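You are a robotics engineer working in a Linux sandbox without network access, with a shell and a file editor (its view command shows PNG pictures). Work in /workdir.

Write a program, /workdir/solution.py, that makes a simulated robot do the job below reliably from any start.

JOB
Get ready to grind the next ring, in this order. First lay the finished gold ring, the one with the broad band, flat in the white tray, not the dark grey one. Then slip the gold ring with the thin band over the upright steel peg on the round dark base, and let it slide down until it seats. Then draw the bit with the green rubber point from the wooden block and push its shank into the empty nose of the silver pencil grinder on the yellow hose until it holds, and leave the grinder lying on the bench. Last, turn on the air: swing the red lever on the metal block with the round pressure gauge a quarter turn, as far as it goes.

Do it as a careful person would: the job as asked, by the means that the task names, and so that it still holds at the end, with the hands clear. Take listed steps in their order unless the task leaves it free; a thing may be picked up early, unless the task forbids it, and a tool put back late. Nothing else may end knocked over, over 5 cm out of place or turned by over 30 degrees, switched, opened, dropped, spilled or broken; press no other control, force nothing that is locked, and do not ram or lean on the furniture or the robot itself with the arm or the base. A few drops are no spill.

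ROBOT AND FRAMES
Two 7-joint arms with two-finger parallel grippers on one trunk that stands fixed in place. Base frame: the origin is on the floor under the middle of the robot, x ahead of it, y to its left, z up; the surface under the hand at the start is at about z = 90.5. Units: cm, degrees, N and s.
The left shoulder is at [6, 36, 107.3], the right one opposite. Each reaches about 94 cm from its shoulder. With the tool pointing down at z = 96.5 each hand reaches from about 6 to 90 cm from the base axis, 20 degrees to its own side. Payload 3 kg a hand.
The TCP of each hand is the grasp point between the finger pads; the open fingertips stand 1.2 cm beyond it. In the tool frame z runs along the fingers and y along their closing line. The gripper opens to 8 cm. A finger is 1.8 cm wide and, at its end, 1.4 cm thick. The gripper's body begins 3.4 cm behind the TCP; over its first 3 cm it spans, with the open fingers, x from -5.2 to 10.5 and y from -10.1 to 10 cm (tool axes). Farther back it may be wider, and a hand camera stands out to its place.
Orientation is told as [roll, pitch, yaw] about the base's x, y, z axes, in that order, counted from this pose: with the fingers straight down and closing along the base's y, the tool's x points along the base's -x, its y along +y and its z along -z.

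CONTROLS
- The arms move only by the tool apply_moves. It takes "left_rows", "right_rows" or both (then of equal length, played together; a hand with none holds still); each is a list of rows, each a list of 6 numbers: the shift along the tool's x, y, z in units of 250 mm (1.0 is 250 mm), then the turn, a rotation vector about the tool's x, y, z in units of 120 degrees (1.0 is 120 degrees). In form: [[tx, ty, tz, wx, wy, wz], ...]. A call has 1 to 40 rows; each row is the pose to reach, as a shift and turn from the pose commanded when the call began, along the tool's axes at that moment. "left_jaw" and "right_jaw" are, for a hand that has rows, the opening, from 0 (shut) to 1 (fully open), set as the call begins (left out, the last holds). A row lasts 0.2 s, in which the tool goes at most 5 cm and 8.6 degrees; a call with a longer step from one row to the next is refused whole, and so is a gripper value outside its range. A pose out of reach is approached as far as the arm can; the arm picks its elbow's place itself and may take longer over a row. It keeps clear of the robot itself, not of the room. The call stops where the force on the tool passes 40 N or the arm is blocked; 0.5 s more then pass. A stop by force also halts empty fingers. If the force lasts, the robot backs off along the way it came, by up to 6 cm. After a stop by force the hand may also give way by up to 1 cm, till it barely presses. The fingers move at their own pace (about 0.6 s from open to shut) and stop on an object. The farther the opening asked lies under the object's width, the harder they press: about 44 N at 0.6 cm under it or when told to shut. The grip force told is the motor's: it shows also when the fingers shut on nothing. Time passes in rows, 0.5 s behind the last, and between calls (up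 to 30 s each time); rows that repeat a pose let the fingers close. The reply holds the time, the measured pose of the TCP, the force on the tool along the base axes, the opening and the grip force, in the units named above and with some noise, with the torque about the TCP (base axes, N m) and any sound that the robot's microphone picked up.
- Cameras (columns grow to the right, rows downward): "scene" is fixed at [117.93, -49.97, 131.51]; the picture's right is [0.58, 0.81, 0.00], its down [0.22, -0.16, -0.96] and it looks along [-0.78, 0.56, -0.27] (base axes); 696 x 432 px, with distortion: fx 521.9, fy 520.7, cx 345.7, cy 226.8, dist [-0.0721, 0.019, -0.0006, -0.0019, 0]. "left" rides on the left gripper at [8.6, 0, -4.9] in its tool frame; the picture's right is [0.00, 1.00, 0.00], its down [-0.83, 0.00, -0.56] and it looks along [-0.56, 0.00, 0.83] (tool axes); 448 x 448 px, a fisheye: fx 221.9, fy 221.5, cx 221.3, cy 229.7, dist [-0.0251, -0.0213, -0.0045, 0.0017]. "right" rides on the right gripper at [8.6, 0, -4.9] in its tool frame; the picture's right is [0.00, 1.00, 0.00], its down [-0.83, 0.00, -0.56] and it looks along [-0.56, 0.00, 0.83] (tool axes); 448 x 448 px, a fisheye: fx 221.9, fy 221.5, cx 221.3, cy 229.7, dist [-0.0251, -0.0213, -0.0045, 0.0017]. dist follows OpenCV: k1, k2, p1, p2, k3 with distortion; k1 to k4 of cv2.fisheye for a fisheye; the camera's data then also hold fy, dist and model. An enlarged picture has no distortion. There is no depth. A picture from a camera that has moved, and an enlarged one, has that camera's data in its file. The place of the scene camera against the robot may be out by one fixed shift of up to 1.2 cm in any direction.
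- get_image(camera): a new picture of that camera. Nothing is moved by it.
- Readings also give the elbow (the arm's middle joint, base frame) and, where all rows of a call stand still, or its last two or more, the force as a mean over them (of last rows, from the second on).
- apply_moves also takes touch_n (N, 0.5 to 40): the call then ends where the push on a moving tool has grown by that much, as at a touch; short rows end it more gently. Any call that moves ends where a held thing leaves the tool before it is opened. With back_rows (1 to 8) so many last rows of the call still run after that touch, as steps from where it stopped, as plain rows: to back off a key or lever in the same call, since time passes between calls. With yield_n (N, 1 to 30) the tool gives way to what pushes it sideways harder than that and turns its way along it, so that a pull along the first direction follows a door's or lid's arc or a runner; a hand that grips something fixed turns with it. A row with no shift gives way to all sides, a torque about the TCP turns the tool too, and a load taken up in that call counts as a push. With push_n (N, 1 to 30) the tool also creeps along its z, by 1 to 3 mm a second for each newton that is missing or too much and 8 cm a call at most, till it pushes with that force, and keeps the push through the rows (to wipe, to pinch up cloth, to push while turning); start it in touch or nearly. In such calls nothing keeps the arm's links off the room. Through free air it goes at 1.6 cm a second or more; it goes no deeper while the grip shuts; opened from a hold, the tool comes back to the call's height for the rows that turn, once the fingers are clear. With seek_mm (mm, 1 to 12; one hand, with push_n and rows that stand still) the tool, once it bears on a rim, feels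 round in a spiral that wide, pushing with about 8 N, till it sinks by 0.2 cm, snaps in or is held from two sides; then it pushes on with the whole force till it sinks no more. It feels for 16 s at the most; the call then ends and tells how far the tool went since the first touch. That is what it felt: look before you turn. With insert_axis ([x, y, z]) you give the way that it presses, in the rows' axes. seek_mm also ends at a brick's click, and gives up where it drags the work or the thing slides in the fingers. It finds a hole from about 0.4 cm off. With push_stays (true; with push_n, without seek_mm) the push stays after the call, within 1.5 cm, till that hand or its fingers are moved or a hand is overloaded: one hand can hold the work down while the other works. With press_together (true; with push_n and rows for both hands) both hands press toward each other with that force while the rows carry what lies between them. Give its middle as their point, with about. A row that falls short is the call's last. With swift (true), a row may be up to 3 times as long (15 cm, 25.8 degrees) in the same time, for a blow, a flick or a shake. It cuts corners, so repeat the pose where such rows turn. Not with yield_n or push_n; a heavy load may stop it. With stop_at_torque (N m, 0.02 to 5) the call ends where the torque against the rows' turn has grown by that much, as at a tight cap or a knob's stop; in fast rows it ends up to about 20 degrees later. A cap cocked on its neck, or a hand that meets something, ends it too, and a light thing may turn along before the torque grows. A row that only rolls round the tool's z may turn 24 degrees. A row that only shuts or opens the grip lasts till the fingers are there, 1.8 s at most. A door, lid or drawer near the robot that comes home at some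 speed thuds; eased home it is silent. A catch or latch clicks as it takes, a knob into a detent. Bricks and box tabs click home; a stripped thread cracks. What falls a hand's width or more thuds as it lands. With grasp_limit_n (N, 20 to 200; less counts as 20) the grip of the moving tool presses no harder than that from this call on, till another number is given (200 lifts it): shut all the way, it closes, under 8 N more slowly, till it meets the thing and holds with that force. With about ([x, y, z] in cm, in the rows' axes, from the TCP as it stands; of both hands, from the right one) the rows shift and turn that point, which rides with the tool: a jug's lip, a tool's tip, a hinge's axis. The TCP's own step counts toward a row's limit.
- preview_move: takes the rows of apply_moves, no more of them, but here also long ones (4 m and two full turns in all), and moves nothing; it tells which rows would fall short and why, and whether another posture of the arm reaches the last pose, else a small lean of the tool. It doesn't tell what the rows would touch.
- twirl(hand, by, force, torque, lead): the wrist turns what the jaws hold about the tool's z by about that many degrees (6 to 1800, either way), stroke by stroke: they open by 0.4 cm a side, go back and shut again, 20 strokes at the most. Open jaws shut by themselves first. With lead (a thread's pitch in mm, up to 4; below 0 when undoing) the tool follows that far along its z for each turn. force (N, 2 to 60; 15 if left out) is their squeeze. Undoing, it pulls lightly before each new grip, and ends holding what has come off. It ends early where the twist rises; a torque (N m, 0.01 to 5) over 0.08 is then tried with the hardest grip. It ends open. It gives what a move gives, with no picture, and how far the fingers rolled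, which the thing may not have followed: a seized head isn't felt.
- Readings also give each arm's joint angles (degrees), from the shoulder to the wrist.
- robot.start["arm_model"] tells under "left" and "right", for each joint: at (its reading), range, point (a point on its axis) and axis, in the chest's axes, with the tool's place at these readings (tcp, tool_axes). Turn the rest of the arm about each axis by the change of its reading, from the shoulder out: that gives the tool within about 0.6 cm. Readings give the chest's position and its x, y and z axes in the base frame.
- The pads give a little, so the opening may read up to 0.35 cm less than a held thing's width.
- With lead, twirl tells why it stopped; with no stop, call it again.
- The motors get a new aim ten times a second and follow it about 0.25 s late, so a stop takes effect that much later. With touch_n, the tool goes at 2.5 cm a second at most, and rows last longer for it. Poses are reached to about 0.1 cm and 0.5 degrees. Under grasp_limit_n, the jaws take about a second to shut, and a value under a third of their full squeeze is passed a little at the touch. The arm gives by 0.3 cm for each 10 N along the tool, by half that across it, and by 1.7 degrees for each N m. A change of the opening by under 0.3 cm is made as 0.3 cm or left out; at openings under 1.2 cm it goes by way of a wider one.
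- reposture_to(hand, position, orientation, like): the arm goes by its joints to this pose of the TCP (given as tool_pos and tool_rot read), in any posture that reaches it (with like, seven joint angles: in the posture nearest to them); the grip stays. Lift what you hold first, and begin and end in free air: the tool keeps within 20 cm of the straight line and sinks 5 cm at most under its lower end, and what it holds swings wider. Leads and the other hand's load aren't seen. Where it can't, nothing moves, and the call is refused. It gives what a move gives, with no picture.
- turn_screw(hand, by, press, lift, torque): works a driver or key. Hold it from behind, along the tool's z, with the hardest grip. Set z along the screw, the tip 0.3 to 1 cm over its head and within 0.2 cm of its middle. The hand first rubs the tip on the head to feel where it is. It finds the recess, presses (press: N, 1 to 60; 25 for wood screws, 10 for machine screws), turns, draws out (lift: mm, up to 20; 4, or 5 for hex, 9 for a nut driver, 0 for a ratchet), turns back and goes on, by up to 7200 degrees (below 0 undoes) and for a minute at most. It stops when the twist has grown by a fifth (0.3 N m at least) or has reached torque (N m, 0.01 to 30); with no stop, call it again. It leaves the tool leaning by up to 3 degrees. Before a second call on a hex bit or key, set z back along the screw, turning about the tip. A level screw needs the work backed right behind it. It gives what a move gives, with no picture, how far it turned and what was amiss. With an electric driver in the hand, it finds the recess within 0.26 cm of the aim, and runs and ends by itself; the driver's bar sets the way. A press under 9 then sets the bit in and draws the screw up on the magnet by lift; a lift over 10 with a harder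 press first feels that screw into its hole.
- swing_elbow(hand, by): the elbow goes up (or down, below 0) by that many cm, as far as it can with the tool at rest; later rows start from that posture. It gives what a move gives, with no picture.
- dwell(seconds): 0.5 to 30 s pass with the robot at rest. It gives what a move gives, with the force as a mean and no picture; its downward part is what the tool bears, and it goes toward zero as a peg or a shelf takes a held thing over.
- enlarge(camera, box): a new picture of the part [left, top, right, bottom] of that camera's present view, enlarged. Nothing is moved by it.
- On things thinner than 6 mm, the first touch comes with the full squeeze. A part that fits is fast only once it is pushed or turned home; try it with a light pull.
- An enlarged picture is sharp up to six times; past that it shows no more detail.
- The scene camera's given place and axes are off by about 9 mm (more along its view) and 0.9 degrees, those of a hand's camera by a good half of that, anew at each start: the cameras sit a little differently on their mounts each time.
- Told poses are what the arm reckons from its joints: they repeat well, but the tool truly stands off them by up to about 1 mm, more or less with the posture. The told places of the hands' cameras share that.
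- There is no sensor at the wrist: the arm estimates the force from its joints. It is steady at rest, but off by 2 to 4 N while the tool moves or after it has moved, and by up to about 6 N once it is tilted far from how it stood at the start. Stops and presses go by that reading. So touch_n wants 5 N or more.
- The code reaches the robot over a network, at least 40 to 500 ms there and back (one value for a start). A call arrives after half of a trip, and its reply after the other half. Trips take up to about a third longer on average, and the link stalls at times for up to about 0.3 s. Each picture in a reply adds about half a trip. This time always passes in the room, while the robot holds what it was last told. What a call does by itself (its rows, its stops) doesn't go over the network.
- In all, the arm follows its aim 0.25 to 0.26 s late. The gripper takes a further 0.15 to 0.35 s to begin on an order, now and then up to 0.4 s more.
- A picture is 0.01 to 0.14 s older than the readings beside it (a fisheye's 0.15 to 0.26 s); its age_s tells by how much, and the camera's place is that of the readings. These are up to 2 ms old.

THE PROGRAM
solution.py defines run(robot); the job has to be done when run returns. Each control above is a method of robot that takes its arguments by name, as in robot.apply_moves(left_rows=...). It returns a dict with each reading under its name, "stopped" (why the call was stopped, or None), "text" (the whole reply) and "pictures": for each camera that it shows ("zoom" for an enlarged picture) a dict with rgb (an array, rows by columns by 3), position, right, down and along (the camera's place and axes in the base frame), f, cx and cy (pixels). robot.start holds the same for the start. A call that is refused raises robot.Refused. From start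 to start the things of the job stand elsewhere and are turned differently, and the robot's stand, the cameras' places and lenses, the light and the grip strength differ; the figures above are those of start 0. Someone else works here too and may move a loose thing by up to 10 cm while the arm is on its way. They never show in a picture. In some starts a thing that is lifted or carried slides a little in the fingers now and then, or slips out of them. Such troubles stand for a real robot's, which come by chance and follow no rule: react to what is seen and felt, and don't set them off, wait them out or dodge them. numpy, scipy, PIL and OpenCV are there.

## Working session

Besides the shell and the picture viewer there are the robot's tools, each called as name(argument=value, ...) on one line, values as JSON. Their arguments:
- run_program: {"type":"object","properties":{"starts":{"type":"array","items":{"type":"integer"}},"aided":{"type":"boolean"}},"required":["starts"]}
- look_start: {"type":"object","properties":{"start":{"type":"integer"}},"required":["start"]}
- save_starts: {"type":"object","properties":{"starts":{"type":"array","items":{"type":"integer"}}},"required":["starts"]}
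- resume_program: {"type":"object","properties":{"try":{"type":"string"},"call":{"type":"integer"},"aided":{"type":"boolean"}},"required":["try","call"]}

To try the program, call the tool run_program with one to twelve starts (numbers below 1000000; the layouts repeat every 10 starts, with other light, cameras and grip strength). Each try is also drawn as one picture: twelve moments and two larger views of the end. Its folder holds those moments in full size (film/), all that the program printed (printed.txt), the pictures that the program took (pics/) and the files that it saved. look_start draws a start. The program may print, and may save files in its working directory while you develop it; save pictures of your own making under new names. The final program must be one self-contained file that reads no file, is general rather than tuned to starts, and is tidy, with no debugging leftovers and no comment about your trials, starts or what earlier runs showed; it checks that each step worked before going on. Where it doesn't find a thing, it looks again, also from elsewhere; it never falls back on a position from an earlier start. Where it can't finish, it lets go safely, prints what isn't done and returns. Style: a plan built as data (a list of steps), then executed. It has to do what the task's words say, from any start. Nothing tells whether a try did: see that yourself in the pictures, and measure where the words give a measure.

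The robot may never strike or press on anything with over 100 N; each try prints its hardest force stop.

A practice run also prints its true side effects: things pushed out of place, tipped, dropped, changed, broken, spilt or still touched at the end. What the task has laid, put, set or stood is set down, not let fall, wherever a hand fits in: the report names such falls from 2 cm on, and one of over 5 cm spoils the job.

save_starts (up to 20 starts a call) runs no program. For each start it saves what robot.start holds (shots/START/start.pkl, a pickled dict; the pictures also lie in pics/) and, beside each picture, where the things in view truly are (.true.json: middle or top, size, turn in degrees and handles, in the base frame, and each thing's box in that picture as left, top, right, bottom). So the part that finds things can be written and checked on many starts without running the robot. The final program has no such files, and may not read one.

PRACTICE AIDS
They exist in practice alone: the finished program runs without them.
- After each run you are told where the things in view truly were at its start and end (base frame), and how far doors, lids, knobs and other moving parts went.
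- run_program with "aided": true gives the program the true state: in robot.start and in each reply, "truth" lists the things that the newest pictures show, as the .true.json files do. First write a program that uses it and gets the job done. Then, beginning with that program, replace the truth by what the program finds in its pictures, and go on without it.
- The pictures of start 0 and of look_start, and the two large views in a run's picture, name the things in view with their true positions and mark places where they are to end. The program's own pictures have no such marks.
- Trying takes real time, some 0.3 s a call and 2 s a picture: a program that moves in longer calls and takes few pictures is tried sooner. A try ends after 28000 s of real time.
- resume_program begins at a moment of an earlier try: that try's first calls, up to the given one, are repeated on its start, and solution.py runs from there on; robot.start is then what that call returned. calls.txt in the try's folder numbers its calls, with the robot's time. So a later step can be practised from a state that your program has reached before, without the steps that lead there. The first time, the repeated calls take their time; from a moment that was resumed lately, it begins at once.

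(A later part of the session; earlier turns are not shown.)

```bash
cd /workdir && cat src/35_shapes.py src/40_search.py src/45_measure.py
```

```text
# ---------------------------------------------------------------- the shapes of the things (cm)

BROAD_BAND, THIN_BAND = 0.64, 0.385
PEG_HEIGHT = 8.52
BIT_HEAD, BIT_LENGTH = 1.68, 4.07


def turned(origin, axis, profile, sides=32):
    """Sections of a turned part; the profile holds (distance along the axis, radius)."""
    axis, profile = unit(axis), np.array(profile, float)
    a, b = across(axis)
    angles = np.linspace(0, 2 * np.pi, sides, endpoint=False)[:, None]
    return origin + profile[:, :1, None] * axis + profile[:, 1:, None] * (np.cos(angles) * a + np.sin(angles) * b)


def ring_sections(middle, axis, band):
    angles = np.linspace(0, 2 * np.pi, 12, endpoint=False)
    squared = [np.sign(v) * np.abs(v) ** (2 / 3) for v in (np.sin(angles), np.cos(angles))]
    sections = turned(middle, axis, np.stack([band / 2 * squared[0], 0.9 + 0.097 * squared[1]], 1), 40).swapaxes(0, 1)
    return np.concatenate([sections, sections[:1]])


def block(middle, axes, half):
    corners = np.array([[[x, y, z] for y, z in ((-1, -1), (-1, 1), (1, 1), (1, -1))] for x in (-1, 1)])
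    return middle + (corners * half) @ axes.T


def finger_parts(place, axes, opening):
    return [(block(place + axes @ [0, side * (opening / 2 + 0.7), 0.2], axes, [0.9, 0.7, 1.05]), None) for side in (-1, 1)]


def tilted(axis, by):
    """An axis, leant by two small amounts square to it."""
    return unit(axis + np.asarray(by) @ across(axis))


def peg_parts(foot):
    dome = [(PEG_HEIGHT - 0.34 + 0.34 * np.sin(a), 0.27 + 0.34 * np.cos(a)) for a in np.radians([0, 30, 60, 90])]
    return [(turned(foot, UP, [(0, 3.55), (1.73, 3.55), (1.88, 3.4)], 48), "dark"),
            (turned(foot, UP, [(1.88, 0.98), *dome]), "steel")]


def tray_parts(foot, yaw):
    angles = np.radians(np.linspace(0, 90, 5) + 90 * np.arange(4)[:, None]).ravel()
    corners = np.repeat([[1, 1], [-1, 1], [-1, -1], [1, -1]], 5, 0)
    rims = [np.c_[corners * (np.array([5.9, 3.9]) - inset) + np.c_[np.cos(angles), np.sin(angles)], np.full(20, z)]
            for inset, z in ((0.4, 0.0), (0.0, 1.5))]
    return [(foot + np.array(rims) @ spin(UP, yaw).T, "steel")]


def bit_parts(point, axis, length):
    """`point` is the tip of the green head, and `axis` runs from there down the shank."""
    return [(turned(point, axis, [(BIT_HEAD, 0.15), (length, 0.15)], 16), "steel"),
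            (turned(point, axis, [(0, 0.095), (0.69, 0.31), (BIT_HEAD, 0.31)], 24), "green")]


def nose_parts(tip, axis, length=5.0):
    """The grinder's front end; `axis` runs out of the nose."""
    return [(turned(tip, axis, [(-length, 0.8), (-2.17, 0.8), (-1.87, 0.61), (-1.4, 0.61)]), "steel"),
            (turned(tip, axis, [(-1.4, 0.775), (-0.98, 0.775), (-0.9, 0.7)]), "dark"),
            (turned(tip, axis, [(-0.9, 0.41), (0, 0.41)]), "dark")]


def grinder_parts(tip, axis):
    tail = [(-14.9, 0.5), (-14.5, 0.68), (-12.55, 0.72), (-12.5, 0.52), (-10.7, 0.8), (-10.4, 0.86), (-8.7, 0.86)]
    return [(turned(tip, axis, [(-15.6, 0.3), (-14.9, 0.3)], 16), "yellow"), (turned(tip, axis, tail, 16), "steel"),
            *nose_parts(tip, axis, 8.7)]


def lever_parts(middle, yaw):
    return [(block(middle, spin(UP, yaw), [2.83, 0.54, 0.24]), "red")]


# ---------------------------------------------------------------- searching the bench

def hoop(inner, outer):
    return lambda u, v: (np.hypot(u, v) >= inner) & (np.hypot(u, v) <= outer)


def bars(start, end, inner, outer):
    return lambda u, v: (u >= start) & (u <= end) & (np.abs(v) >= inner) & (np.abs(v) <= outer)


def border(length, width, breadth):
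    return lambda u, v: np.abs(np.maximum(np.abs(u) - length, np.abs(v) - width) - breadth / 2) <= breadth / 2


# How a thing looks from above: at which height over the bench, its reach from its origin, the headings to try, and
# its signs. A sign is a colour, a region, and the colour's shares of that region that count as worst and as best.
Pattern = namedtuple("Pattern", "height reach headings signs")
RING = Pattern(0.3, 2.3, [0], [("warm", hoop(0.65, 1.1), 0.08, 0.6), ("warm", hoop(1.5, 2.3), 0.55, 0.0),
                               ("warm", hoop(0, 0.4), 0.95, 0.45), ("brown", hoop(0, 2.3), 0.15, 0.0),
                               ("cold", hoop(0, 2.3), 0.5, 0.0), ("yellow", hoop(0, 1.1), 0.2, 0.0)])
PEG = Pattern(1.8, 6.0, [0], [("dark", hoop(0, 3.3), 0.15, 0.7), ("dark", hoop(4.4, 6.0), 0.45, 0.0),
                              ("edge", hoop(3.2, 4.0), 0.1, 0.7), ("cold", hoop(0, 6.0), 0.25, 0.0)])
TRAY = Pattern(1.2, 11.0, range(-90, 90, 6), [("white", bars(-6.4, 6.4, 0, 4.4), 0.2, 0.9),
                                              ("white", border(7.2, 5.2, 1.5), 0.8, 0.0),
                                              ("edge", border(6.4, 4.4, 0.8), 0.0, 0.8)])
BIT = Pattern(4.2, 2.5, [0], [("green", hoop(0, 0.4), 0.05, 0.9), ("cold", hoop(1.8, 2.5), 0.45, 0.0)])
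GRINDER = Pattern(0.9, 17.0, range(0, 360, 3),
                  [("edge", bars(-14, 0, 0, 0.9), 0.3, 1.0), ("edge", bars(-14, -2, 1.6, 2.6), 0.6, 0.0),
                   ("grey", bars(-14.4, -1, 0, 0.7), 0.75, 1.0), ("yellow", bars(-16.2, -15.3, 0, 0.3), 0.1, 0.9),
                   ("yellow", bars(-14.6, -13, 0, 0.6), 0.3, 0.0)])
LEVER = Pattern(6.4, 5.0, range(0, 180, 6), [("red", bars(-2.6, 2.6, 0, 0.4), 0.3, 1.0),
                                             ("red", border(3.3, 1.0, 1.2), 0.2, 0.0)])


def chart(views, plan):
    """The tones on a plan, each cell drawn mostly from the nearest camera that shows it."""
    total, weights = 0.0, 1e-9
    for view in views:
        colours, shown = plan.draw(view)
        weight = (shown * (30 / np.linalg.norm(plan.points - view.eye, axis=-1)) ** 8)[..., None]
        total, weights = total + (tones(colours) - view.cast) * weight, weights + weight
    return total / weights


def search(pattern, views, middle, half, count=1):
    """The likeliest (place, heading) pairs of a pattern within `half` of a point on the bench, best first."""
    cell = float(np.clip(pattern.reach / 30, 0.12, 0.25))
    plan = Plan(middle, np.add(half, pattern.reach), cell, middle[2] + pattern.height)
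    tone = blur(chart(views, plan), 0.7)
    layers = {colour: tint(colour, tone) for colour, *_ in pattern.signs}
    reach = int(pattern.reach / cell)
    x, y = np.mgrid[-reach:reach + 1, -reach:reach + 1] * cell
    scores = np.ones((len(pattern.headings), *plan.shape), np.float32)
    for score, (cos, sin, _) in zip(scores, map(along, pattern.headings)):
        for colour, region, worst, best in pattern.signs:
            kernel = np.float32(region(x * cos + y * sin, y * cos - x * sin))
            score *= ramp(cv2.filter2D(layers[colour], -1, kernel / kernel.sum()), worst, best)
    best = np.where((np.abs(plan.points - middle)[..., :2] <= half).all(-1), scores.max(0), 0)
    found = []
    while len(found) < count and best.max() > 0.12:
        cell_at = np.unravel_index(best.argmax(), best.shape)
        found.append((plan.points[cell_at], pattern.headings[scores[(..., *cell_at)].argmax()]))
        best[np.linalg.norm(plan.points - plan.points[cell_at], axis=-1) < max(2.0, pattern.reach / 2)] = 0
    return found


# ---------------------------------------------------------------- measuring the things
# Each of these starts from a guess, and gives None where the pictures don't show the thing near it.

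Ring = namedtuple("Ring", "middle axis band")
Rod = namedtuple("Rod", "tip axis")
Placed = namedtuple("Placed", "place yaw")


def pixels_for(length, view, point):
    return length * view.focal[0] / np.linalg.norm(point - view.eye)


def measure_ring(view, foot, axis=UP, hidden=(), shift=0.3, rise=0.15, tilt=0.02):
    """The gold ring whose lower face lies about at `foot`."""
    def ring(x):
        return Ring(x[:3] + axis * x[3] / 2, tilted(axis, x[4:]), x[3])

    x = [*foot, BROAD_BAND, 0, 0]
    for reach in (0.6 * max(shift, rise), 0.08):
        x, support = fit_outline(lambda x: [(ring_sections(*ring(x)), "gold"), *hidden], x,
                                 [shift, shift, rise, 0.05, tilt, tilt], [view], pixels_for(reach, view, foot))
    return ring(x) if support > 0.6 else None


def same_band(ring, band):
    return abs(ring.band - band) < abs(ring.band - (BROAD_BAND + THIN_BAND - band))


def stub_heading(view, ring):
    """Which way the ring's casting stub points; if it doesn't show beside the band, it is in line with the view."""
    headings = np.arange(0, 360, 4)
    points = ring.middle + np.array([[along(h) * radius for radius in (1.08, 1.12, 1.16)] for h in headings])
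    band = grown(silhouette(view, ring_sections(*ring)), 3).astype(np.float32)
    gold = (view.tint("gold", points) * (1 - lookup(band, view.project(points)))).mean(1)
    score = gold + np.roll(gold, 1)
    return float(headings[score.argmax()]) if score.max() > 0.5 else heading(ring.middle - view.eye)


def measure_peg(view, foot, hidden=(), reach=0.7):
    foot, support = fit_outline(lambda x: [*peg_parts(x), *hidden], foot, [reach, reach, 0.2], [view],
                                pixels_for(0.7 * reach, view, foot))
    return foot if support > 0.65 else None


def measure_tray(view, foot, yaw):
    x, support = fit_outline(lambda x: tray_parts(x[:3], x[3]), [*foot, yaw], [0.6, 0.6, 0.15, 4], [view],
                             pixels_for(0.5, view, foot))
    return Placed(x[:3], x[3]) if support > 0.8 else None


def green_spot(views):
    """Where the rays to the largest green patch of each picture cross."""
    squares, sums = np.zeros((3, 3)), np.zeros(3)
    for view in views:
        green = shrunk(tint("green", tones(blur(view.rgb, 1.5)) - view.cast) > 0.6, 2)
        count, _, stats, middles = cv2.connectedComponentsWithStats(np.uint8(green))
        if count < 2:
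            return None
        ray = view.rays(middles[1 + stats[1:, cv2.CC_STAT_AREA].argmax()])
        square = np.eye(3) - np.outer(ray, ray)
        squares, sums = squares + square, sums + square @ view.eye
    return np.linalg.solve(squares, sums)


def measure_bit(views, middle, axes, shift=0.2, tilt=0.05):
    """The bit whose green head lies about at `middle`, with its shank about along one of these axes."""
    def fit(axis):
        x, support = fit_outline(lambda x: bit_parts(x[:3], tilted(axis, x[3:]), 2.9), [*(middle - axis * 0.95), 0, 0],
                                 [shift] * 3 + [tilt] * 2, views, pixels_for(0.2, views[0], middle))
        return support, Rod(x[:3], tilted(axis, x[3:]))

    support, bit = max(map(fit, axes), key=lambda fitted: fitted[0])
    return bit if support > 0.6 else None


def window(image, rows, columns, cell):
    """For each pixel, the mean over a box that reaches so far from it (cm, from and to) along rows and columns."""
    reach = int(np.abs([rows, columns]).max() / cell) + 1
    steps = np.arange(-reach, reach + 1) * cell
    kernel = np.outer(*[(steps >= low - cell / 2) & (steps <= high + cell / 2) for low, high in (rows, columns)])
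    return cv2.filter2D(image, -1, np.float32(kernel / kernel.sum()), borderType=cv2.BORDER_REPLICATE)


def measure_held_bit(view, bit):
    """The bit between the fingers; it and the view are in the tool's frame. The pads hide the head's sides, so its
    point, its shoulder and the shank's end are sought, and the bit's length tells how far they are from the camera."""
    cell, sideways = 0.0125, np.array([0.0, 1.0, 0.0])
    slant = np.degrees(np.arctan2(bit.axis[0], bit.axis[2]))
    lengths, widths = np.arange(-1.2, 5.6, cell), np.arange(-0.5, 0.5, cell)
    strip = bit.tip + lengths[:, None, None] * bit.axis + widths[:, None] * sideways

    def mean(image, rows, columns=(0, 0)):
        return window(image, rows, columns, cell)

    green = view.tint("green", strip)
    ends, sides = np.log1p(np.abs(np.gradient(blur(tones(view.sample(strip)[0])[..., 2], 1.0))) / 0.02)
    shank = np.sqrt(np.abs(mean(sides, (0, 0), (-0.15, -0.14)) * mean(sides, (0, 0), (0.14, 0.15))))
    step = mean(green, (0, 0.15), (-0.05, 0.05)) - mean(green, (-0.15, 0), (-0.05, 0.05))
    scores = [mean(green, (0.2, 1.4), (-0.2, 0.2)) - mean(green, (-0.8, -0.1), (-0.1, 0.1)) + step,
              mean(green, (-1.0, -0.2), (-0.3, 0.3)) - step,
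              mean(shank, (-1.5, -0.1)) - mean(shank, (0.05, 0.35)) + 0.5 * mean(ends, (0, 0), (-0.08, 0.08))]
    point, shoulder = (lengths[score.max(1).argmax()] for score in scores[:2])
    scores[2][np.abs(lengths - point - (shoulder - point) * BIT_LENGTH / BIT_HEAD) > 0.45] = 0
    rays = unit([strip[np.unravel_index(score.argmax(), score.shape)] - view.eye for score in scores])

    def misses(x):
        outward, _, axis = spin(sideways, x[3]).T
        rims = x[:3] + np.outer([0, BIT_HEAD, BIT_LENGTH], axis) + np.outer([-0.095, 0.31, 0.15] * np.sign(rays @ axis), outward)
        off = np.cross(rims - view.eye, rays) / 0.015
        return np.r_[off[:, 1], off[2, [0, 2]], (x[3] - slant) / 4]

    fit = least_squares(misses, [*bit.tip, slant])
    good = fit.cost < 1.5 and min(score.max() for score in scores) > 1.2
    return Rod(fit.x[:3], spin(sideways, fit.x[3])[:, 2]) if good else None


def measure_grinder(view, tip, yaw):
    x, support = fit_outline(lambda x: grinder_parts(x[:3], tilted(along(yaw), x[3:])), [*tip, 0, 0],
                             [0.6, 0.6, 0.15, 0.04, 0.02], [view], pixels_for(0.45, view, tip))
    return Rod(x[:3], tilted(along(yaw), x[3:])) if support > 0.6 else None


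def measure_nose(view, guesses):
    def fit(nose):
        x, support = fit_outline(lambda x: nose_parts(x[:3], tilted(nose.axis, x[3:])), [*nose.tip, 0, 0],
                                 [0.3, 0.3, 0.3, 0.04, 0.04], [view], pixels_for(0.22, view, nose.tip))
        return support, Rod(x[:3], tilted(nose.axis, x[3:]))

    support, nose = max(map(fit, guesses), key=lambda fitted: fitted[0])
    return nose if support > 0.55 else None


def bare_shank(view, nose):
    """How much shank shows between the nose and a green head in line with it."""
    lengths, side = np.arange(0.2, 3.0, 0.02), unit(np.cross(nose.axis, nose.tip - view.eye))
    line = nose.tip + lengths[:, None, None] * nose.axis + np.linspace(-0.15, 0.15, 5)[:, None] * side
    running = np.cumsum(view.tint("green", line).mean(1) - 0.5)
    return lengths[running.argmin()] if running[running.argmin():].max() - running.min() > 8 else np.inf


def measure_lever(view, middle, yaw):
    """The lever's pivot, told by the bare screw on it, and the way it points from there."""
    x, support = fit_outline(lambda x: lever_parts(x[:3], x[3]), [*middle, yaw], [0.7, 0.7, 0.2, 6], [view],
                             pixels_for(0.6, view, middle))
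    ends = [Placed(x[:3] - along(way) * 2.1, way) for way in (x[3], x[3] + 180)]
    reds = [view.tint("red", Plan(end.place, 0.2, 0.05, x[2] + 0.3).points).mean() for end in ends]
    return ends[int(np.argmin(reds))] if support > 0.75 and abs(reds[0] - reds[1]) > 0.2 else None
```

```bash
cd /workdir && cat src/50_hand.py src/70_plan.py
```

```text
# ---------------------------------------------------------------- the hands

CAMERA_AXES = np.array([[0.0, 1.0, 0.0], [-0.827, 0.0, -0.5622], [-0.5622, 0.0, 0.827]])
STILL = [[0.0] * 6] * 3
CLEAR = 11.5  # over the bench, the height of a TCP whose fingers pass over the peg
WIDTHS = {"ring": (1.75, 2.35), "bit": (0.35, 0.75), "grinder": (1.25, 1.75)}

# What each hand covers: where it waits, the middle and half size of its part of the bench, and the places and
# leans from which its camera overlooks that part.
Beat = namedtuple("Beat", "rest middle half stations")
BEATS = {"left": Beat((52, 34, 112), (53, 21), (23, 39),
                      [((44, 44, 116), -10), ((44, 20, 116), -10), ((44, -2, 116), -10), ((68, 8, 116), 5), ((64, 36, 116), 5)]),
         "right": Beat((42, -30, 122), (62, -14), (24, 26), [((50, -12, 116), -5), ((62, -16, 116), 8)])}
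OTHER_STANDPOINTS = [(0, 0, 0), (4, 6, -2), (-4, -3, 1)]
# The (yaw, lean, roll) of the tool and the camera's distance for the pictures that show how the camera is mounted.
MOUNT_POSES = [((-70, 0, 0), 24), ((-30, -30, 0), 22), ((0, -5, 22), 25), ((0, -15, 0), 32), ((0, 12, 0), 26),
               ((0, -5, -22), 25), ((70, 0, 0), 24)]


class Hand:
    """One arm with its gripper and camera."""

    def __init__(self, robot, side, readings):
        self.robot, self.side, self.readings, self.beat = robot, side, readings, BEATS[side]
        self.lens = robot.start["pictures"][side]
        self.eye = self.to_tool(self.lens["position"])
        self.mount, self.cast, self.bench = None, 0.0, BENCH_Z
        self.overview, self.surveys = [], 0
        self.load, self.taken_at = None, None

    def reading(self, name):
        return np.array(self.readings[f"{self.side}_{name}"], float)

    @property
    def place(self):
        return self.reading("tool_pos")

    @property
    def axes(self):
        return Rotation.from_euler("xyz", self.reading("tool_rot"), degrees=True).as_matrix() @ FINGERS_DOWN

    @property
    def width(self):
        return float(self.reading("width"))

    def to_tool(self, points):
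        return (np.asarray(points, float) - self.place) @ self.axes

    def from_tool(self, points):
        return self.place + np.asarray(points, float) @ self.axes.T

    def over(self, point, height):
        """The point at this height over the bench."""
        return at_height(point, self.bench + height)

    def rows(self, places, axes=None, stride=4.0, turn=7.5):
        """Rows along straight lines through these places, turning to `axes` on the way to the first."""
        swing = Rotation.from_matrix(np.eye(3) if axes is None else self.axes.T @ axes).as_rotvec(degrees=True)
        rows, start = [], np.zeros(6)
        for goal in (np.r_[self.to_tool(place), swing] for place in places):
            count = int(np.ceil(max(1, np.linalg.norm((goal - start)[:3]) / stride, np.linalg.norm((goal - start)[3:]) / turn)))
            rows += (np.linspace(start, goal, count + 1)[1:] / np.repeat([25, 120], 3)).tolist()
            start = goal
        return rows

    def play(self, rows, opening=None, **options):
        options[f"{self.side}_rows"] = rows
        if opening is not None:
            options[f"{self.side}_jaw"] = opening / 8
        reply = self.robot.apply_moves(**options)
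        self.readings.update(reply)
        return reply

    def move(self, place, axes=None, stride=4.0, turn=7.5, **options):
        """A straight move; returns why it stopped early, if it did."""
        rows = self.rows([place], axes, stride, turn)
        for _ in range(len(rows) // 39):
            stopped = self.play(rows[:39], **options)["stopped"]
            if stopped:
                return stopped
            rows = self.rows([place], axes, stride, turn)
        return self.play(rows[:39] + rows[:39][-1:], **options)["stopped"]

    def go(self, place, axes=None, **options):
        """A straight move that has to arrive."""
        stopped = self.move(place, axes, **options)
        require(not stopped, f"the {self.side} hand stopped: {stopped}")
        require(np.linalg.norm(self.place - place) < 0.6, f"the {self.side} hand can't reach {np.round(place)}")

    def settle(self, place, axes=None, **options):
        for _ in range(3):
            self.go(place, axes, **options)
            if np.linalg.norm(self.place - place) < 0.03:
                break

    def feel(self, place, touch=6.0, stride=0.25):
        """Creeps towards a place; returns whether it touched something on the way."""
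        return bool(self.move(place, stride=stride, touch_n=touch))

    def rise(self):
        if self.place[2] < self.bench + CLEAR - 0.3:
            self.go(self.over(self.place, CLEAR), stride=2.0)

    def travel(self, place, axes=None, **options):
        """To a place in the free air above the bench, by way of a clear height."""
        self.rise()
        self.go(place, axes, stride=2.5 if self.load else 4.0, **options)

    def park(self):
        if apart(self.place, self.beat.rest) > 1:
            self.go(self.over(self.place, max(CLEAR + 5, self.place[2] - self.bench)))
            self.travel(np.array(self.beat.rest, float), facing())

    def holds(self, thing):
        return self.load == thing and WIDTHS[thing][0] < self.width < WIDTHS[thing][1]

    def take(self, thing):
        self.play(STILL, 0.0)
        self.load, self.taken_at = thing, (self.place, self.axes)
        require(self.holds(thing), f"the fingers didn't close on the {thing}")

    def release(self):
        self.play(STILL, self.width + 1.3)
        self.load = None

    def set_down(self, place, axes):
        """Lowers the load, from above, till it is borne about where this pose puts it, and lets go."""
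        self.travel(self.over(place, CLEAR), axes, turn=5.0)
        self.feel(place + UP * 1.2, touch=8.0, stride=0.5) or self.feel(place - UP * 1.0)
        held = self.holds(self.load)
        self.release()
        self.rise()
        return held

    def put_back(self):
        """Leaves the hand empty, with whatever it still holds set down where it was taken."""
        if self.load and self.width > 0.15:
            self.set_down(*self.taken_at)
        self.load = None

    def take_picture(self, box=None):
        if box is None:
            picture = self.robot.get_image(camera=self.side)["pictures"][self.side]
        else:
            picture = self.robot.enlarge(camera=self.side, box=box)["pictures"]["zoom"]
        return View({**picture, "position": self.from_tool(self.eye)}, self.mount, self.cast)

    def look(self, point, radius):
        """An enlarged picture of what lies within `radius` of a point."""
        right, down, ahead = CAMERA_AXES @ self.axes.T
        whole = View({**self.lens, "position": self.from_tool(self.eye), "right": right, "down": down, "along": ahead}, self.mount)
        half = int(np.clip(whole.focal[0] * np.arctan2(radius, np.linalg.norm(point - whole.eye)), 24, 125))
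        u, v = np.clip(np.round(whole.project(point)), half, len(whole.rgb) - half).astype(int).tolist()
        return self.take_picture([u - half, v - half, u + half, v + half])

    def calibrate(self):
        """Learns how the camera sits on the hand, the bench's height and its tone, from several looks at one spot."""
        spot, pictures = self.over(np.add(self.beat.middle, (0, 0) if self.side == "left" else (-10, -2)), 0), []
        for angles, distance in MOUNT_POSES:
            axes = facing(*angles)
            ray = unit(CAMERA_AXES[2] - 0.14 * CAMERA_AXES[1])
            self.travel(spot - axes @ (self.eye + ray * distance), axes)
            pictures.append(self.take_picture([106, 85, 336, 315]).picture)
        self.mount, self.bench = fit_mount(pictures, spot)
        self.cast = bench_tone([View(picture, self.mount) for picture in pictures], spot)

    def survey(self):
        """Overlooks the hand's part of the bench, each time from other standpoints."""
        shift, views = OTHER_STANDPOINTS[self.surveys % len(OTHER_STANDPOINTS)], []
        self.surveys += 1
        for station, lean in self.beat.stations:
            self.travel(np.add(station, shift, dtype=float), facing(0, lean))
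            views.append(self.take_picture())
        self.overview = views

    def likely(self, pattern, count=1, beyond=0.0):
        """Where the last survey shows a pattern in the hand's part of the bench, stretched ahead by `beyond`."""
        stretch = np.array([beyond / 2, 0])
        return search(pattern, self.overview, self.over(self.beat.middle + stretch, 0), self.beat.half + stretch, count)

    def find(self, name, pattern, confirm, beyond=0.0):
        """What `confirm` makes of the first likely place at which it sees the thing from close by."""
        for _ in OTHER_STANDPOINTS:
            if not self.overview:
                self.survey()
            for place, yaw in self.likely(pattern, 4 if pattern is RING else 2, beyond):
                found = confirm(place, yaw)
                if found is not None:
                    return found
            self.overview = []
        raise Setback(f"the {name} can't be found")

    def spot(self, pattern, point, radius, play):
        """A close look at a point, and the pattern's place and heading within `play` of it, if it shows there."""
        view = self.look(point, radius)
        for place, yaw in search(pattern, [view], self.over(point, 0), play):
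            return view, place, yaw
        return view, None, None


# ---------------------------------------------------------------- the plan

Step = namedtuple("Step", "aim actions check")
PLAN = [
    Step("learn how the cameras sit on the hands", [(Job.calibrate,)], Job.calibrated),
    Step("lay the broad ring flat in the white tray",
         [(Job.pick_ring, BROAD_BAND), (Job.lay_in_tray,)], Job.ring_lies_in_tray),
    Step("slip the thin ring over the peg", [(Job.pick_ring, THIN_BAND), (Job.slip_over_peg,)], Job.ring_sits_on_peg),
    Step("push the green bit into the grinder's nose",
         [(Job.find_air_block,), (Job.draw_bit,), (Job.take_grinder,), (Job.push_bit_home,)], Job.bit_is_home),
    Step("leave the grinder lying on the bench", [(Job.lay_grinder_down,)], Job.grinder_lies_with_bit),
    Step("turn on the air", [(Job.swing_lever,)], Job.air_is_on),
]
TRIES = 5


def carry_out(job, step, mishaps):
    """Tries a step till its check holds; returns whether it does."""
    for attempt in range(TRIES):
        try:
            if attempt:
                job.regroup()
                if step.check(job):
                    return True
            for action, *arguments in step.actions:
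                action(job, *arguments)
            require(step.check(job), "the check failed")
            return True
        except mishaps as why:
            print(f"Setback while trying to {step.aim}: {why}")
    return False


def run(robot):
    job, mishaps, left_to_do = Job(robot), (Setback, robot.Refused), list(PLAN)
    while left_to_do and carry_out(job, left_to_do[0], mishaps):
        left_to_do.pop(0)
    for _ in range(3):
        try:
            job.regroup()
            job.leave()
            break
        except mishaps as why:
            print(f"Setback while clearing the hands: {why}")
    print("Not done: " + "; ".join(step.aim for step in left_to_do) if left_to_do else "All done.")
```

```bash
cd /workdir && cat src/60_job.py; cat dev/dbg2.py dev/build.sh
```

```text
# ---------------------------------------------------------------- the job

SHOULDER = np.array([6.0, 36.0, 107.3])
RING_OPENING = 3.4
GRINDER_GRIP = 6.8  # from the nose, ahead of the throttle collar
HOME_SHANK = 1.55  # no more of the shank than this shows when the bit is home


def gap(points, middle, half):
    """The least distance of points from a rectangle, in the plane."""
    return np.linalg.norm(np.maximum(np.abs(points[:, :2] - middle) - half, 0), axis=1).min(initial=9.0)


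class Job:
    """The actions and checks that the plan is made of. An action is skipped where its end is already reached."""

    def __init__(self, robot):
        readings = dict(robot.start)
        self.left, self.right = Hand(robot, "left", readings), Hand(robot, "right", readings)
        self.laid_at = self.peg = self.lever = self.shut_yaw = None
        self.bit = self.nose = self.nose_at_rest = None
        self.bit_released = self.grinder_laid = False

    # -- getting ready, and carrying on after a setback

    def calibrate(self):
        for hand, other in ((self.left, self.right), (self.right, self.left)):
            if hand.mount is None:
                other.park()
                hand.calibrate()
        self.right.park()

    def calibrated(self):
        return self.left.mount is not None and self.right.mount is not None

    def regroup(self):
        for hand in (self.left, self.right):
            hand.overview = []
            if hand.load and not hand.holds(hand.load):
                hand.put_back()
            hand.rise()

    def leave(self):
        for hand in (self.left, self.right):
            hand.put_back()
            hand.park()

    # -- the rings

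    def free_yaw(self, place, stub=None):
        """A heading at which the hand, down at this place, clears the peg and the tray, and no pad meets the stub."""
        hand = self.left
        posts = np.array([post for post, _ in hand.likely(PEG)]).reshape(-1, 3)
        rims = [peg_parts(post)[0][0][0] for post in posts]
        for middle, yaw in hand.likely(TRAY):
            corners = tray_parts(middle, yaw)[0][0][1]
            rims.append(np.linspace(corners, np.roll(corners, 1, 0), 20).reshape(-1, 3))
        rims = np.concatenate([np.zeros((0, 3)), *rims])

        def merit(yaw):
            post, rim = (posts - place) @ facing(yaw), (rims - place) @ facing(yaw)
            body = min(gap(post, (0, 0), (5.2, 10.0)), gap(post, (5.25, 0), (5.25, 2.5)))
            fingers = gap(rim, (0, 0), (0.9, RING_OPENING / 2 + 1.4))
            askew = 0 if stub is None else max(abs(wrap(yaw - stub, 180)) - 20, 0)
            return 3 * min(body, 3) + 8 * min(fingers, 1) - askew / 10 - abs(yaw) / 200

        return max(range(-90, 91, 10), key=merit)

    def ring_near(self, place, radius, band):
        """The ring with this band that lies about there, and the picture of it."""
        view, place, _ = self.left.spot(RING, place, radius, radius - 1.2)
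        ring = None if place is None else measure_ring(view, self.left.over(place, 0.1))
        return (ring, view) if ring and same_band(ring, band) else None

    def pick_ring(self, band):
        hand = self.left
        if hand.holds("ring"):
            return

        def confirm(place, _):
            hand.travel(hand.over(place, CLEAR), facing(), opening=RING_OPENING)
            return self.ring_near(place, 2.8, band)

        ring, view = hand.find("ring", RING, confirm)
        yaw = self.free_yaw(ring.middle, stub_heading(view, ring))
        hand.go(hand.over(ring.middle, CLEAR), facing(yaw))
        require(not hand.feel(hand.over(ring.middle, 4.0), touch=8.0, stride=0.5), "something is in the hand's way")
        seen = self.ring_near(ring.middle, 2.2, band)
        require(seen, "the ring is no longer there")
        hand.settle(hand.over(seen[0].middle, 3.2))
        hand.feel(hand.over(seen[0].middle, 0.6), touch=5.0)
        require(hand.place[2] < hand.bench + 2.0, "the fingers don't get down beside the ring")
        hand.take("ring")
        hand.go(hand.place + UP * 2.5, stride=1.0)
        if not same_band(self.held_ring(), band):
            hand.put_back()
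            raise Setback("that was the other ring")

    def held_ring(self):
        hand = self.left
        require(hand.holds("ring"), "the ring has slipped out")
        foot = hand.from_tool([0, 0, 1.35])
        ring = measure_ring(hand.look(foot, 2.0), foot, -hand.axes[:, 2], finger_parts(hand.place, hand.axes, hand.width),
                            rise=0.3, tilt=0.1)
        if ring is None or angle_between(ring.axis, -hand.axes[:, 2]) > 20:
            hand.put_back()
            raise Setback("the ring sits badly in the fingers")
        return ring

    def pose_for_ring(self, ring, middle):
        """The pose that holds the ring level, with its middle there."""
        level = turn_onto(ring.axis, UP) if angle_between(ring.axis, UP) > 4 else np.eye(3)
        return middle + level @ (self.left.place - ring.middle), level @ self.left.axes

    def tray_near(self, place):
        view, place, yaw = self.left.spot(TRAY, place, 11.0, 3.0)
        return None if place is None else measure_tray(view, self.left.over(place, 0), yaw)

    def lay_in_tray(self):
        hand = self.left

        def confirm(place, _):
            hand.travel(hand.over(place, CLEAR), facing(self.free_yaw(place)))
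            return self.tray_near(place)

        middle = hand.over(hand.find("white tray", TRAY, confirm).place, 0.3 + BROAD_BAND / 2)
        require(hand.set_down(*self.pose_for_ring(self.held_ring(), middle)), "the ring slipped out over the tray")
        self.laid_at = middle

    def ring_lies_in_tray(self):
        if self.laid_at is None or self.left.load:
            return False
        self.left.travel(self.left.over(self.laid_at, CLEAR))
        tray, seen = self.tray_near(self.laid_at), self.ring_near(self.laid_at, 3.0, BROAD_BAND)
        return bool(tray and seen and (np.abs((seen[0].middle - tray.place) @ spin(UP, tray.yaw)) < [5.4, 3.4, 1.2]).all())

    def peg_near(self, place):
        hand = self.left
        view, place, _ = hand.spot(PEG, hand.over(place, 3.0), 6.0, 2.0)
        return None if place is None else measure_peg(view, hand.over(place, 0), finger_parts(hand.place, hand.axes, 0.0))

    def find_peg(self):
        def confirm(place, _):
            self.left.travel(self.left.over(place, CLEAR), facing())
            return self.peg_near(place)

        self.peg = self.left.find("peg", PEG, confirm)

    def slip_over_peg(self):
        hand = self.left
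        self.find_peg()
        for _ in range(3):
            ring = self.held_ring()
            place, axes = self.pose_for_ring(ring, self.peg + UP * (PEG_HEIGHT + 1.6))
            far = apart(place, hand.place) > 1.0 or angle_between(axes[:, 2], hand.axes[:, 2]) > 3
            hand.settle(place, axes, stride=1.5)
            if not far:
                break
            self.peg = self.peg_near(self.peg)
            require(self.peg is not None, "the peg is no longer there")
        hand.feel(place - UP * 4.4, stride=0.3)
        require(hand.place[2] < place[2] - 2.6, "the ring caught on the top of the peg")
        hand.release()
        hand.rise()

    def ring_sits_on_peg(self):
        hand = self.left
        if hand.load:
            return False
        self.find_peg()
        seat = self.peg + UP * 4.6
        post = [(turned(self.peg, UP, [(5.8, 0.76), (PEG_HEIGHT, 0.61)]), None)]
        ring = measure_ring(hand.look(seat, 2.2), seat, hidden=post, shift=0.06, rise=0.4, tilt=0.06)
        return bool(ring and apart(ring.middle, seat) < 0.3 and ring.middle[2] < seat[2] + 0.7)

    # -- the bit and the grinder

    def find_air_block(self):
        """The grinder's hose starts at the block, so the lever on it tells where the grinder can be held up."""
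        if self.lever is None:
            self.left.park()
            self.find_lever()

    def draw_bit(self):
        hand = self.left
        if hand.holds("bit") or self.bit_released:
            return
        self.right.put_back()
        self.right.park()

        def outward(place):
            return heading(place - SHOULDER)

        def confirm(place, _):
            views = []
            for side in (-35, 35):
                hand.travel(hand.over(place, 12.5) - 3 * along(outward(place)), facing(outward(place) + side, 15), opening=2.5)
                views.append(hand.look(place, 4.0))
            head = green_spot(views)
            return None if head is None else measure_bit(views, head, [-UP])

        bit = hand.find("green bit", BIT, confirm, beyond=18.0)
        hand.go(bit.tip + UP * 2.8, facing(outward(bit.tip), 22), stride=2.5)
        bit = measure_bit([hand.look(bit.tip + bit.axis, 2.5)], bit.tip + bit.axis * 0.95, [bit.axis], shift=0.12, tilt=0.02)
        require(bit, "the bit is no longer there")
        grip = bit.tip + bit.axis * 0.75
        hand.settle(at_height(grip, grip[2] + 2.5))
        require(not hand.feel(grip, touch=8.0, stride=0.4), "something is in the fingers' way")
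        hand.take("bit")
        axis = unit(bit.axis @ hand.axes * [1, 0, 1])
        self.bit = Rod(hand.to_tool(bit.tip) * [1, 0, 1], axis)
        hand.go(hand.place - hand.axes @ axis * 3.0, stride=0.5)
        hand.go(hand.over(hand.place, CLEAR + 2), stride=2.0)
        hand.go(hand.over(np.add(hand.beat.rest, (4, -2, 0)), CLEAR + 2), stride=2.5)
        require(hand.holds("bit"), "the bit has slipped out")

    def find_grinder(self):
        hand = self.right

        def confirm(tip, yaw):
            hand.travel(hand.over(tip - along(yaw) * 4.8, 16.0), facing(yaw, -15), opening=3.4)
            middle = tip - along(yaw) * 7.0
            view = hand.look(middle, 11.0)
            for tip, yaw in search(GRINDER, [view], hand.over(tip, 0), 3.0):
                return measure_grinder(view, hand.over(tip, 1.0), yaw)

        return hand.find("grinder", GRINDER, confirm)

    def take_grinder(self):
        hand = self.right
        if hand.holds("grinder"):
            return
        self.left.rise()
        nose = self.find_grinder()
        grip = nose.tip - nose.axis * GRINDER_GRIP
        hand.go(hand.over(grip, 5.0), facing(heading(nose.axis)), stride=3.0)
        hand.feel(hand.over(grip, 0.8), stride=0.4)
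        require(hand.place[2] < hand.bench + 1.9, "the fingers don't get down beside the grinder")
        hand.go(hand.place + UP * 0.1)
        hand.take("grinder")
        self.nose = Rod(hand.to_tool(nose.tip) * [1, 0, 1], unit(nose.axis @ hand.axes * [1, 0, 1]))
        self.nose_at_rest = self.nose_now()
        hand.go(hand.place + UP * 6, stride=1.5)
        require(hand.holds("grinder"), "the grinder has slipped out")

    def nose_now(self):
        return Rod(self.right.from_tool(self.nose.tip), self.right.axes @ self.nose.axis)

    def sight_nose(self, wide=False):
        """Takes the nose's place in the right hand anew, from a look with the left camera, and returns that view."""
        right, nose = self.right, self.nose_now()
        view = self.left.look(nose.tip - nose.axis * 0.5, 4.0 if wide else 2.6)
        slips = [(0, 0), *[(slide, pitch) for slide in (-1.2, -0.6, 0, 0.6) for pitch in (-10, -5, 0, 5, 10) if wide]]
        turns = [(slide, spin(right.axes[:, 1], pitch)) for slide, pitch in slips]
        nose = measure_nose(view, [Rod(right.place + turn @ (nose.tip + nose.axis * slide - right.place), turn @ nose.axis)
                                   for slide, turn in turns])
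        require(nose, "the grinder's nose isn't where the hand held it")
        self.nose = Rod(right.to_tool(nose.tip), nose.axis @ right.axes)
        return view

    def sight_bit(self):
        hand = self.left
        require(hand.holds("bit"), "the bit has slipped out")
        view = hand.look(hand.from_tool(self.bit.tip + self.bit.axis * 2.2), 3.0)
        bit = measure_held_bit(view.seen_from(hand.place, hand.axes), self.bit)
        self.bit = bit or self.bit
        return bit is not None

    def before_nose(self, distance, axes=None):
        """The left hand's pose that has the shank's end this far before the nose, in line with it."""
        nose = self.nose_now()
        if axes is None:
            axes = frame_of(-nose.axis, -UP) @ frame_of(self.bit.axis, [0.0, 1.0, 0.0]).T
        return nose.tip + nose.axis * distance - axes @ (self.bit.tip + self.bit.axis * BIT_LENGTH), axes

    def line_up(self):
        hand = self.left
        hand.go(*self.before_nose(9.0), stride=3.0)
        hand.go(*self.before_nose(3.5), stride=2.0)
        self.sight_nose(wide=True)
        self.sight_bit()
        place, axes = self.before_nose(1.2)
        for distance in (1.2, 1.6, 2.2, 0.9):
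            hand.settle(*self.before_nose(distance, axes), stride=1.5)
            self.sight_nose()
            if self.sight_bit() and np.linalg.norm(self.before_nose(distance, axes)[0] - hand.place) < 0.4:
                hand.settle(*self.before_nose(0.7, axes), stride=0.5)
                return
        raise Setback("the bit can't be lined up with the nose")

    def push_bit_home(self):
        left, right = self.left, self.right
        right.go(right.over(self.lever.place + [-8.0, 24.0, 0.0], 12.5), facing(90, 35), stride=1.5, turn=5.0)
        try:
            self.line_up()
            axis = self.nose_now().axis
            require(left.feel(left.place - axis * 1.7, stride=0.12), "the shank met nothing")
            left.play(STILL, push_n=20, seek_mm=3, insert_axis=(-axis @ left.axes).tolist())
            require(bare_shank(self.sight_nose(wide=True), self.nose_now()) < HOME_SHANK, "the bit didn't go home")
            left.go(left.place + axis * 0.1 * np.clip(left.reading("wrist_force") @ axis - 1, 0, 2))
            left.release()
            self.bit_released = True
        finally:
            left.move(left.place + self.nose_now().axis * 3.5, stride=1.0)

    def bit_is_home(self):
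        if not self.bit_released:
            return False
        return bare_shank(self.sight_nose(), self.nose_now()) < HOME_SHANK

    def lay_grinder_down(self):
        left, right = self.left, self.right
        if apart(left.place, left.beat.rest) > 1:
            left.go(left.place + self.nose_now().axis * 6.0)
            left.park()
        self.take_grinder()
        rest = self.nose_at_rest
        axes = turn_onto(right.taken_at[1] @ self.nose.axis, rest.axis) @ right.taken_at[1]
        place = rest.tip - axes @ self.nose.tip
        require(right.set_down(place, axes), "the grinder slipped out")
        self.grinder_laid = True

    def grinder_lies_with_bit(self):
        if not self.grinder_laid:
            return False
        nose = self.find_grinder()
        head = nose.tip + nose.axis * 2.1
        return self.right.look(head, 3.0).tint("green", Plan(head, 0.5, 0.05, head[2]).points).mean() > 0.2

    # -- the air

    def lever_near(self, middle):
        view, middle, yaw = self.right.spot(LEVER, middle, 5.0, 2.0)
        return None if middle is None else measure_lever(view, middle, yaw)

    def find_lever(self):
        hand = self.right

        def confirm(middle, _):
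            hand.travel(middle + [-6.0, 6.0, 12.0], facing(-20))
            return self.lever_near(middle)

        self.lever = hand.find("red lever", LEVER, confirm)
        if self.shut_yaw is None:
            self.shut_yaw = self.lever.yaw

    def swing_lever(self):
        """Pushes the lever round, near its end, with a corner of the shut fingers."""
        hand = self.right
        self.find_lever()
        about = spin(UP, self.shut_yaw + 90)
        axes = about @ spin([0, 1, 0], -4) @ spin([1, 0, 0], 12) @ facing(-90)

        def pushing(angle, clearance=0.0):
            corner = self.lever.place + 4.2 * along(self.shut_yaw + angle) - (0.5 + clearance) * along(self.shut_yaw + angle + 90)
            return corner - about @ [1.4, 0.9, 0.75] - axes[:, 2] * 1.25

        done = max(wrap(self.lever.yaw - self.shut_yaw), 0)
        hand.go(pushing(done, 0.8) + about @ [-1, 0, 9], axes, opening=0.0)
        hand.go(pushing(done, 0.8) + UP * 2.5, stride=2.0)
        try:
            require(not hand.feel(pushing(done, 0.8), touch=8.0, stride=0.5), "something is in the fingers' way")
            arc = [pushing(angle) for angle in np.linspace(done, max(done, 80), 9)]
            if not hand.play(hand.rows(arc, stride=0.5), touch_n=20)["stopped"]:
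                hand.feel(pushing(90, -0.6), touch=10.0, stride=0.1)
                hand.move(pushing(90, 0.6), stride=1.0)
        finally:
            hand.move(hand.place + about @ [-1, 0, 9])

    def air_is_on(self):
        self.find_lever()
        return wrap(self.lever.yaw - self.shut_yaw) > 87.5




# ---- dev only
import pickle,functools,sys
_F=open('dbg.txt','w'); _N=[0]; _K=[0]
def say(*a): print(*a,file=_F,flush=True)
np.set_printoptions(suppress=True,precision=2,linewidth=250)
class Spy:
    def __init__(s,robot): s._r=robot; s.start=robot.start; s.Refused=robot.Refused; s.truth={}; s.last={}
    def __getattr__(s,n):
        def call(**kw):
            rep=getattr(s._r,n)(**kw); _N[0]+=1
            if n not in('get_image','enlarge','preview_move'):
                hs=[h for h in('left','right') if h+'_rows' in kw or kw.get('hand')==h] or ['left','right']
                say(_N[0],hs[0][0].upper(),{k:(np.round(v,2).tolist() if 'rows' not in k or k=='back_rows' else len(v)) for k,v in kw.items() if k!='hand'},*[f"{rep[h+'_tool_pos']} {rep[h+'_tool_rot']} F{rep[h+'_wrist_force']} w{rep[h+'_width']}" for h in hs],rep['stopped'] or '',rep.get('heard',''),'t',rep['time_s'])
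            else: say(_N[0],n,kw)
            for t in rep.get('truth') or []:
                if 'centre' in t and t['name'] in('rough ring','broad cast ring','green rubber point','pencil air grinder','white ring tray'):
                    k=(t['centre'],t.get('tilt'))
                    if s.last.get(t['name'])!=k: say('      T',t['name'],*k)
                    s.last[t['name']]=k
            return rep
        return call
def _short(v):
    if isinstance(v,View): return 'view'
    if isinstance(v,(tuple,list)): return '('+' '.join(map(_short,v))+')'
    return f'{v:.2f}' if isinstance(v,float) else str(v)
def _log(f):
    @functools.wraps(f)
    def g(*a,**k):
        r=f(*a,**k); say('   ',f.__name__,_short(r)); return r
    return g
for _n in 'search measure_ring stub_heading measure_peg measure_tray green_spot measure_bit measure_held_bit measure_grinder measure_nose bare_shank measure_lever fit_mount'.split(): globals()[_n]=_log(globals()[_n])
_fit=fit_outline; _FITS=[]
def fit_outline(shape,start,spread,views,coarsest=12.0):
    x,q=_fit(shape,start,spread,views,coarsest); _F.write(f' q{q:.2f}')
    for v in views: _FITS.append((getattr(v,'n',0),q,shape(x)))
    return x,q
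_take=Hand.take_picture; _VIEWS={}
def _tp(self,box=None):
    v=_take(self,box); v.n=_N[0]; _VIEWS[v.n]=dict(pic=v.picture,mount=self.mount,cast=self.cast,place=self.place,axes=self.axes,width=self.width,side=self.side,bench=self.bench); return v
Hand.take_picture=_tp
_init=Setback.__init__
def _sb(self,*a): _init(self,*a); say('!!!',*a)
Setback.__init__=_sb
_run=run
def run(robot):
    spy=Spy(robot)
    try: _run(spy)
    finally: pickle.dump((_VIEWS,_FITS),open('views.pkl','wb'))
#!/bin/bash
# dev/build.sh [extra dev files]  -> debug build;   dev/build.sh final -> clean build
cd /workdir; if [ "$1" = final ]; then cat src/[0-9]*.py > solution.py; else cat src/[0-9]*.py "$@" dev/dbg2.py > solution.py; fi; python3 -m py_compile solution.py; wc -l solution.py
```

```bash
cd /workdir && cat dev/ov.py dev/env.py; grep -n "measure_tray\|measure_peg\|search" runs/015_start30/dbg.txt | cut -c1-200; ls runs/015_start30
```

```text
# dev/ov.py rundir n1,n2,.. or a-b  [cols size]: pictures with best fit overlay
exec(open('dev/env.py').read())
def views(d):
    V,F=pickle.load(open(d+'/views.pkl','rb'))
    for n,x in V.items(): x['view']=View(x['pic'],x['mount'],x['cast']); x['fits']=[f for f in F if f[0]==n]
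    return V
if __name__=='__main__':
    V=views(sys.argv[1]); ns=[]
    for p in sys.argv[2].split(','):
        a=list(map(int,p.split('-'))); ns+=[n for n in V if a[0]<=n<=a[-1]]
    items=[]
    for n in ns:
        x=V[n]; f=max(x['fits'],key=lambda f:f[1]) if x['fits'] else None
        items.append((f'{n} {f[1]:.2f}',overlay(x['view'],f[2])) if f else (n,x['view'].rgb))
    sheet(items,cols=int(sys.argv[3]) if len(sys.argv)>3 else 5,size=int(sys.argv[4]) if len(sys.argv)>4 else 300)
import glob,pickle,sys,time,json
for f in sorted(glob.glob('/workdir/src/[0-8]*.py')): exec(compile(open(f).read(),f,'exec'))
sys.path.insert(0,'/workdir/dev'); from show import sheet
np.set_printoptions(suppress=True,precision=2,linewidth=200)
import os
def load(pattern='runs/01[34]*'):
    out={}
    for d in sorted(glob.glob(pattern)):
        if not os.path.exists(d+'/shots.pkl'): continue
        sh=pickle.load(open(d+'/shots.pkl','rb')); s=int(d.split('start')[-1])
        cal=pickle.load(open(d+'/cal.pkl','rb')) if os.path.exists(d+'/cal.pkl') else {}
        for i,x in enumerate(sh):
            x['id']=f'{s}.{i}'; x['T']={q['name']+('.top' if 'top' in q else ''):q for q in x['truth'] or []}
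            x['view']=View(x['pic'],*([cal[x['side']][0],cal[x['side']][3]] if x['side'] in cal and len(cal[x['side']])>3 else [])); x['dir']=d
        out[s]=sh
    return out
def overlay(view,parts,up=1):
    im=cv2.resize(view.rgb,None,fx=up,fy=up,interpolation=cv2.INTER_CUBIC).copy()
    for k,(sec,c) in enumerate(parts):
        o=Outline(view,parts,k,spacing=7/up)
        for p in (o.pixels(parts) if len(o.normals) else []): cv2.circle(im,tuple(np.round(((p+.5)*up-.5)*16).astype(int).tolist()),16,(0,0,255) if c is None else (255,0,255),-1,cv2.LINE_AA,4)
    return im
47:    search (([60.1  21.94 90.85] 0) ([56.14  8.38 90.85] 0) ([67.9  20.38 90.85] 0) ([69.58 -3.02 90.85] 0))
50:    search (([59.92 22.12 90.85] 0))
54:    search (([56.2   8.44 90.85] 0))
57:    search (([47.4  -6.8  92.35] 0))
58:    search (([50.5  46.75 91.75] 0))
62:    search (([56.13  8.24 90.85] 0))
72:    search (([50.5  46.75 91.75] 0) ([43.5  46.75 91.75] 0))
73:    search (([47.4  -6.8  92.35] 0))
74:    search (([50.5  46.75 91.75] 0))
78:    search (([49.25 47.25 91.75] 0))
79: q0.80    measure_tray ([49.12 46.41 90.59] -1.30)
89:    search (([49.12 47.16 91.75] 0))
90: q0.83    measure_tray ([48.97 46.49 90.53] -1.25)
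92:    search (([49.1  46.63 90.85] 0))
94:    search (([60.1  21.94 90.85] 0) ([56.14  8.38 90.85] 0) ([67.9  20.38 90.85] 0) ([69.58 -3.02 90.85] 0))
97:    search (([60.16 22.12 90.85] 0))
100:    search (([47.4  -6.8  92.35] 0))
101:    search (([50.5  46.75 91.75] 0))
105:    search (([59.94 22.24 90.85] 0))
115:    search (([47.4  -6.8  92.35] 0) ([44.6  -5.6  92.35] 0))
119:    search (([46.2  -6.6  92.35] 0))
120: q0.91    measure_peg [48.23 -6.94 90.55]
129:    search (([47.4  -6.8  92.35] 0) ([44.6  -5.6  92.35] 0))
132:    search (([46.2  -6.6  92.35] 0))
133: q0.88    measure_peg [48.23 -6.97 90.54]
142:    search (([ 68.83 -29.17  96.87] 96) ([ 69.   -31.67  96.87] 96))
145:    search (([ 68.83 -29.33  96.87] 96))
149:    search (([81.02  9.02 94.75] 0))
167:    search (([70.25 -6.   91.37] 357) ([ 55.   -28.75  91.37] 183))
170:    search (([70.   -5.75 91.37] 357))
211:    search (([70.25 -6.   91.37] 357) ([ 55.   -28.75  91.37] 183))
214:    search (([69.75 -5.25 91.37] 0))
217:    search (([ 68.83 -29.17  96.87] 96) ([ 69.   -31.67  96.87] 96))
220:    search (([ 68.83 -29.33  96.87] 96))
229:    search (([ 68.83 -29.17  96.87] 96) ([ 69.   -31.67  96.87] 96))
232:    search (([ 70.67 -27.17  96.87] 0))
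calls.txt
dbg.txt
film
film.png
pics
printed.txt
solution.py
views.pkl
```

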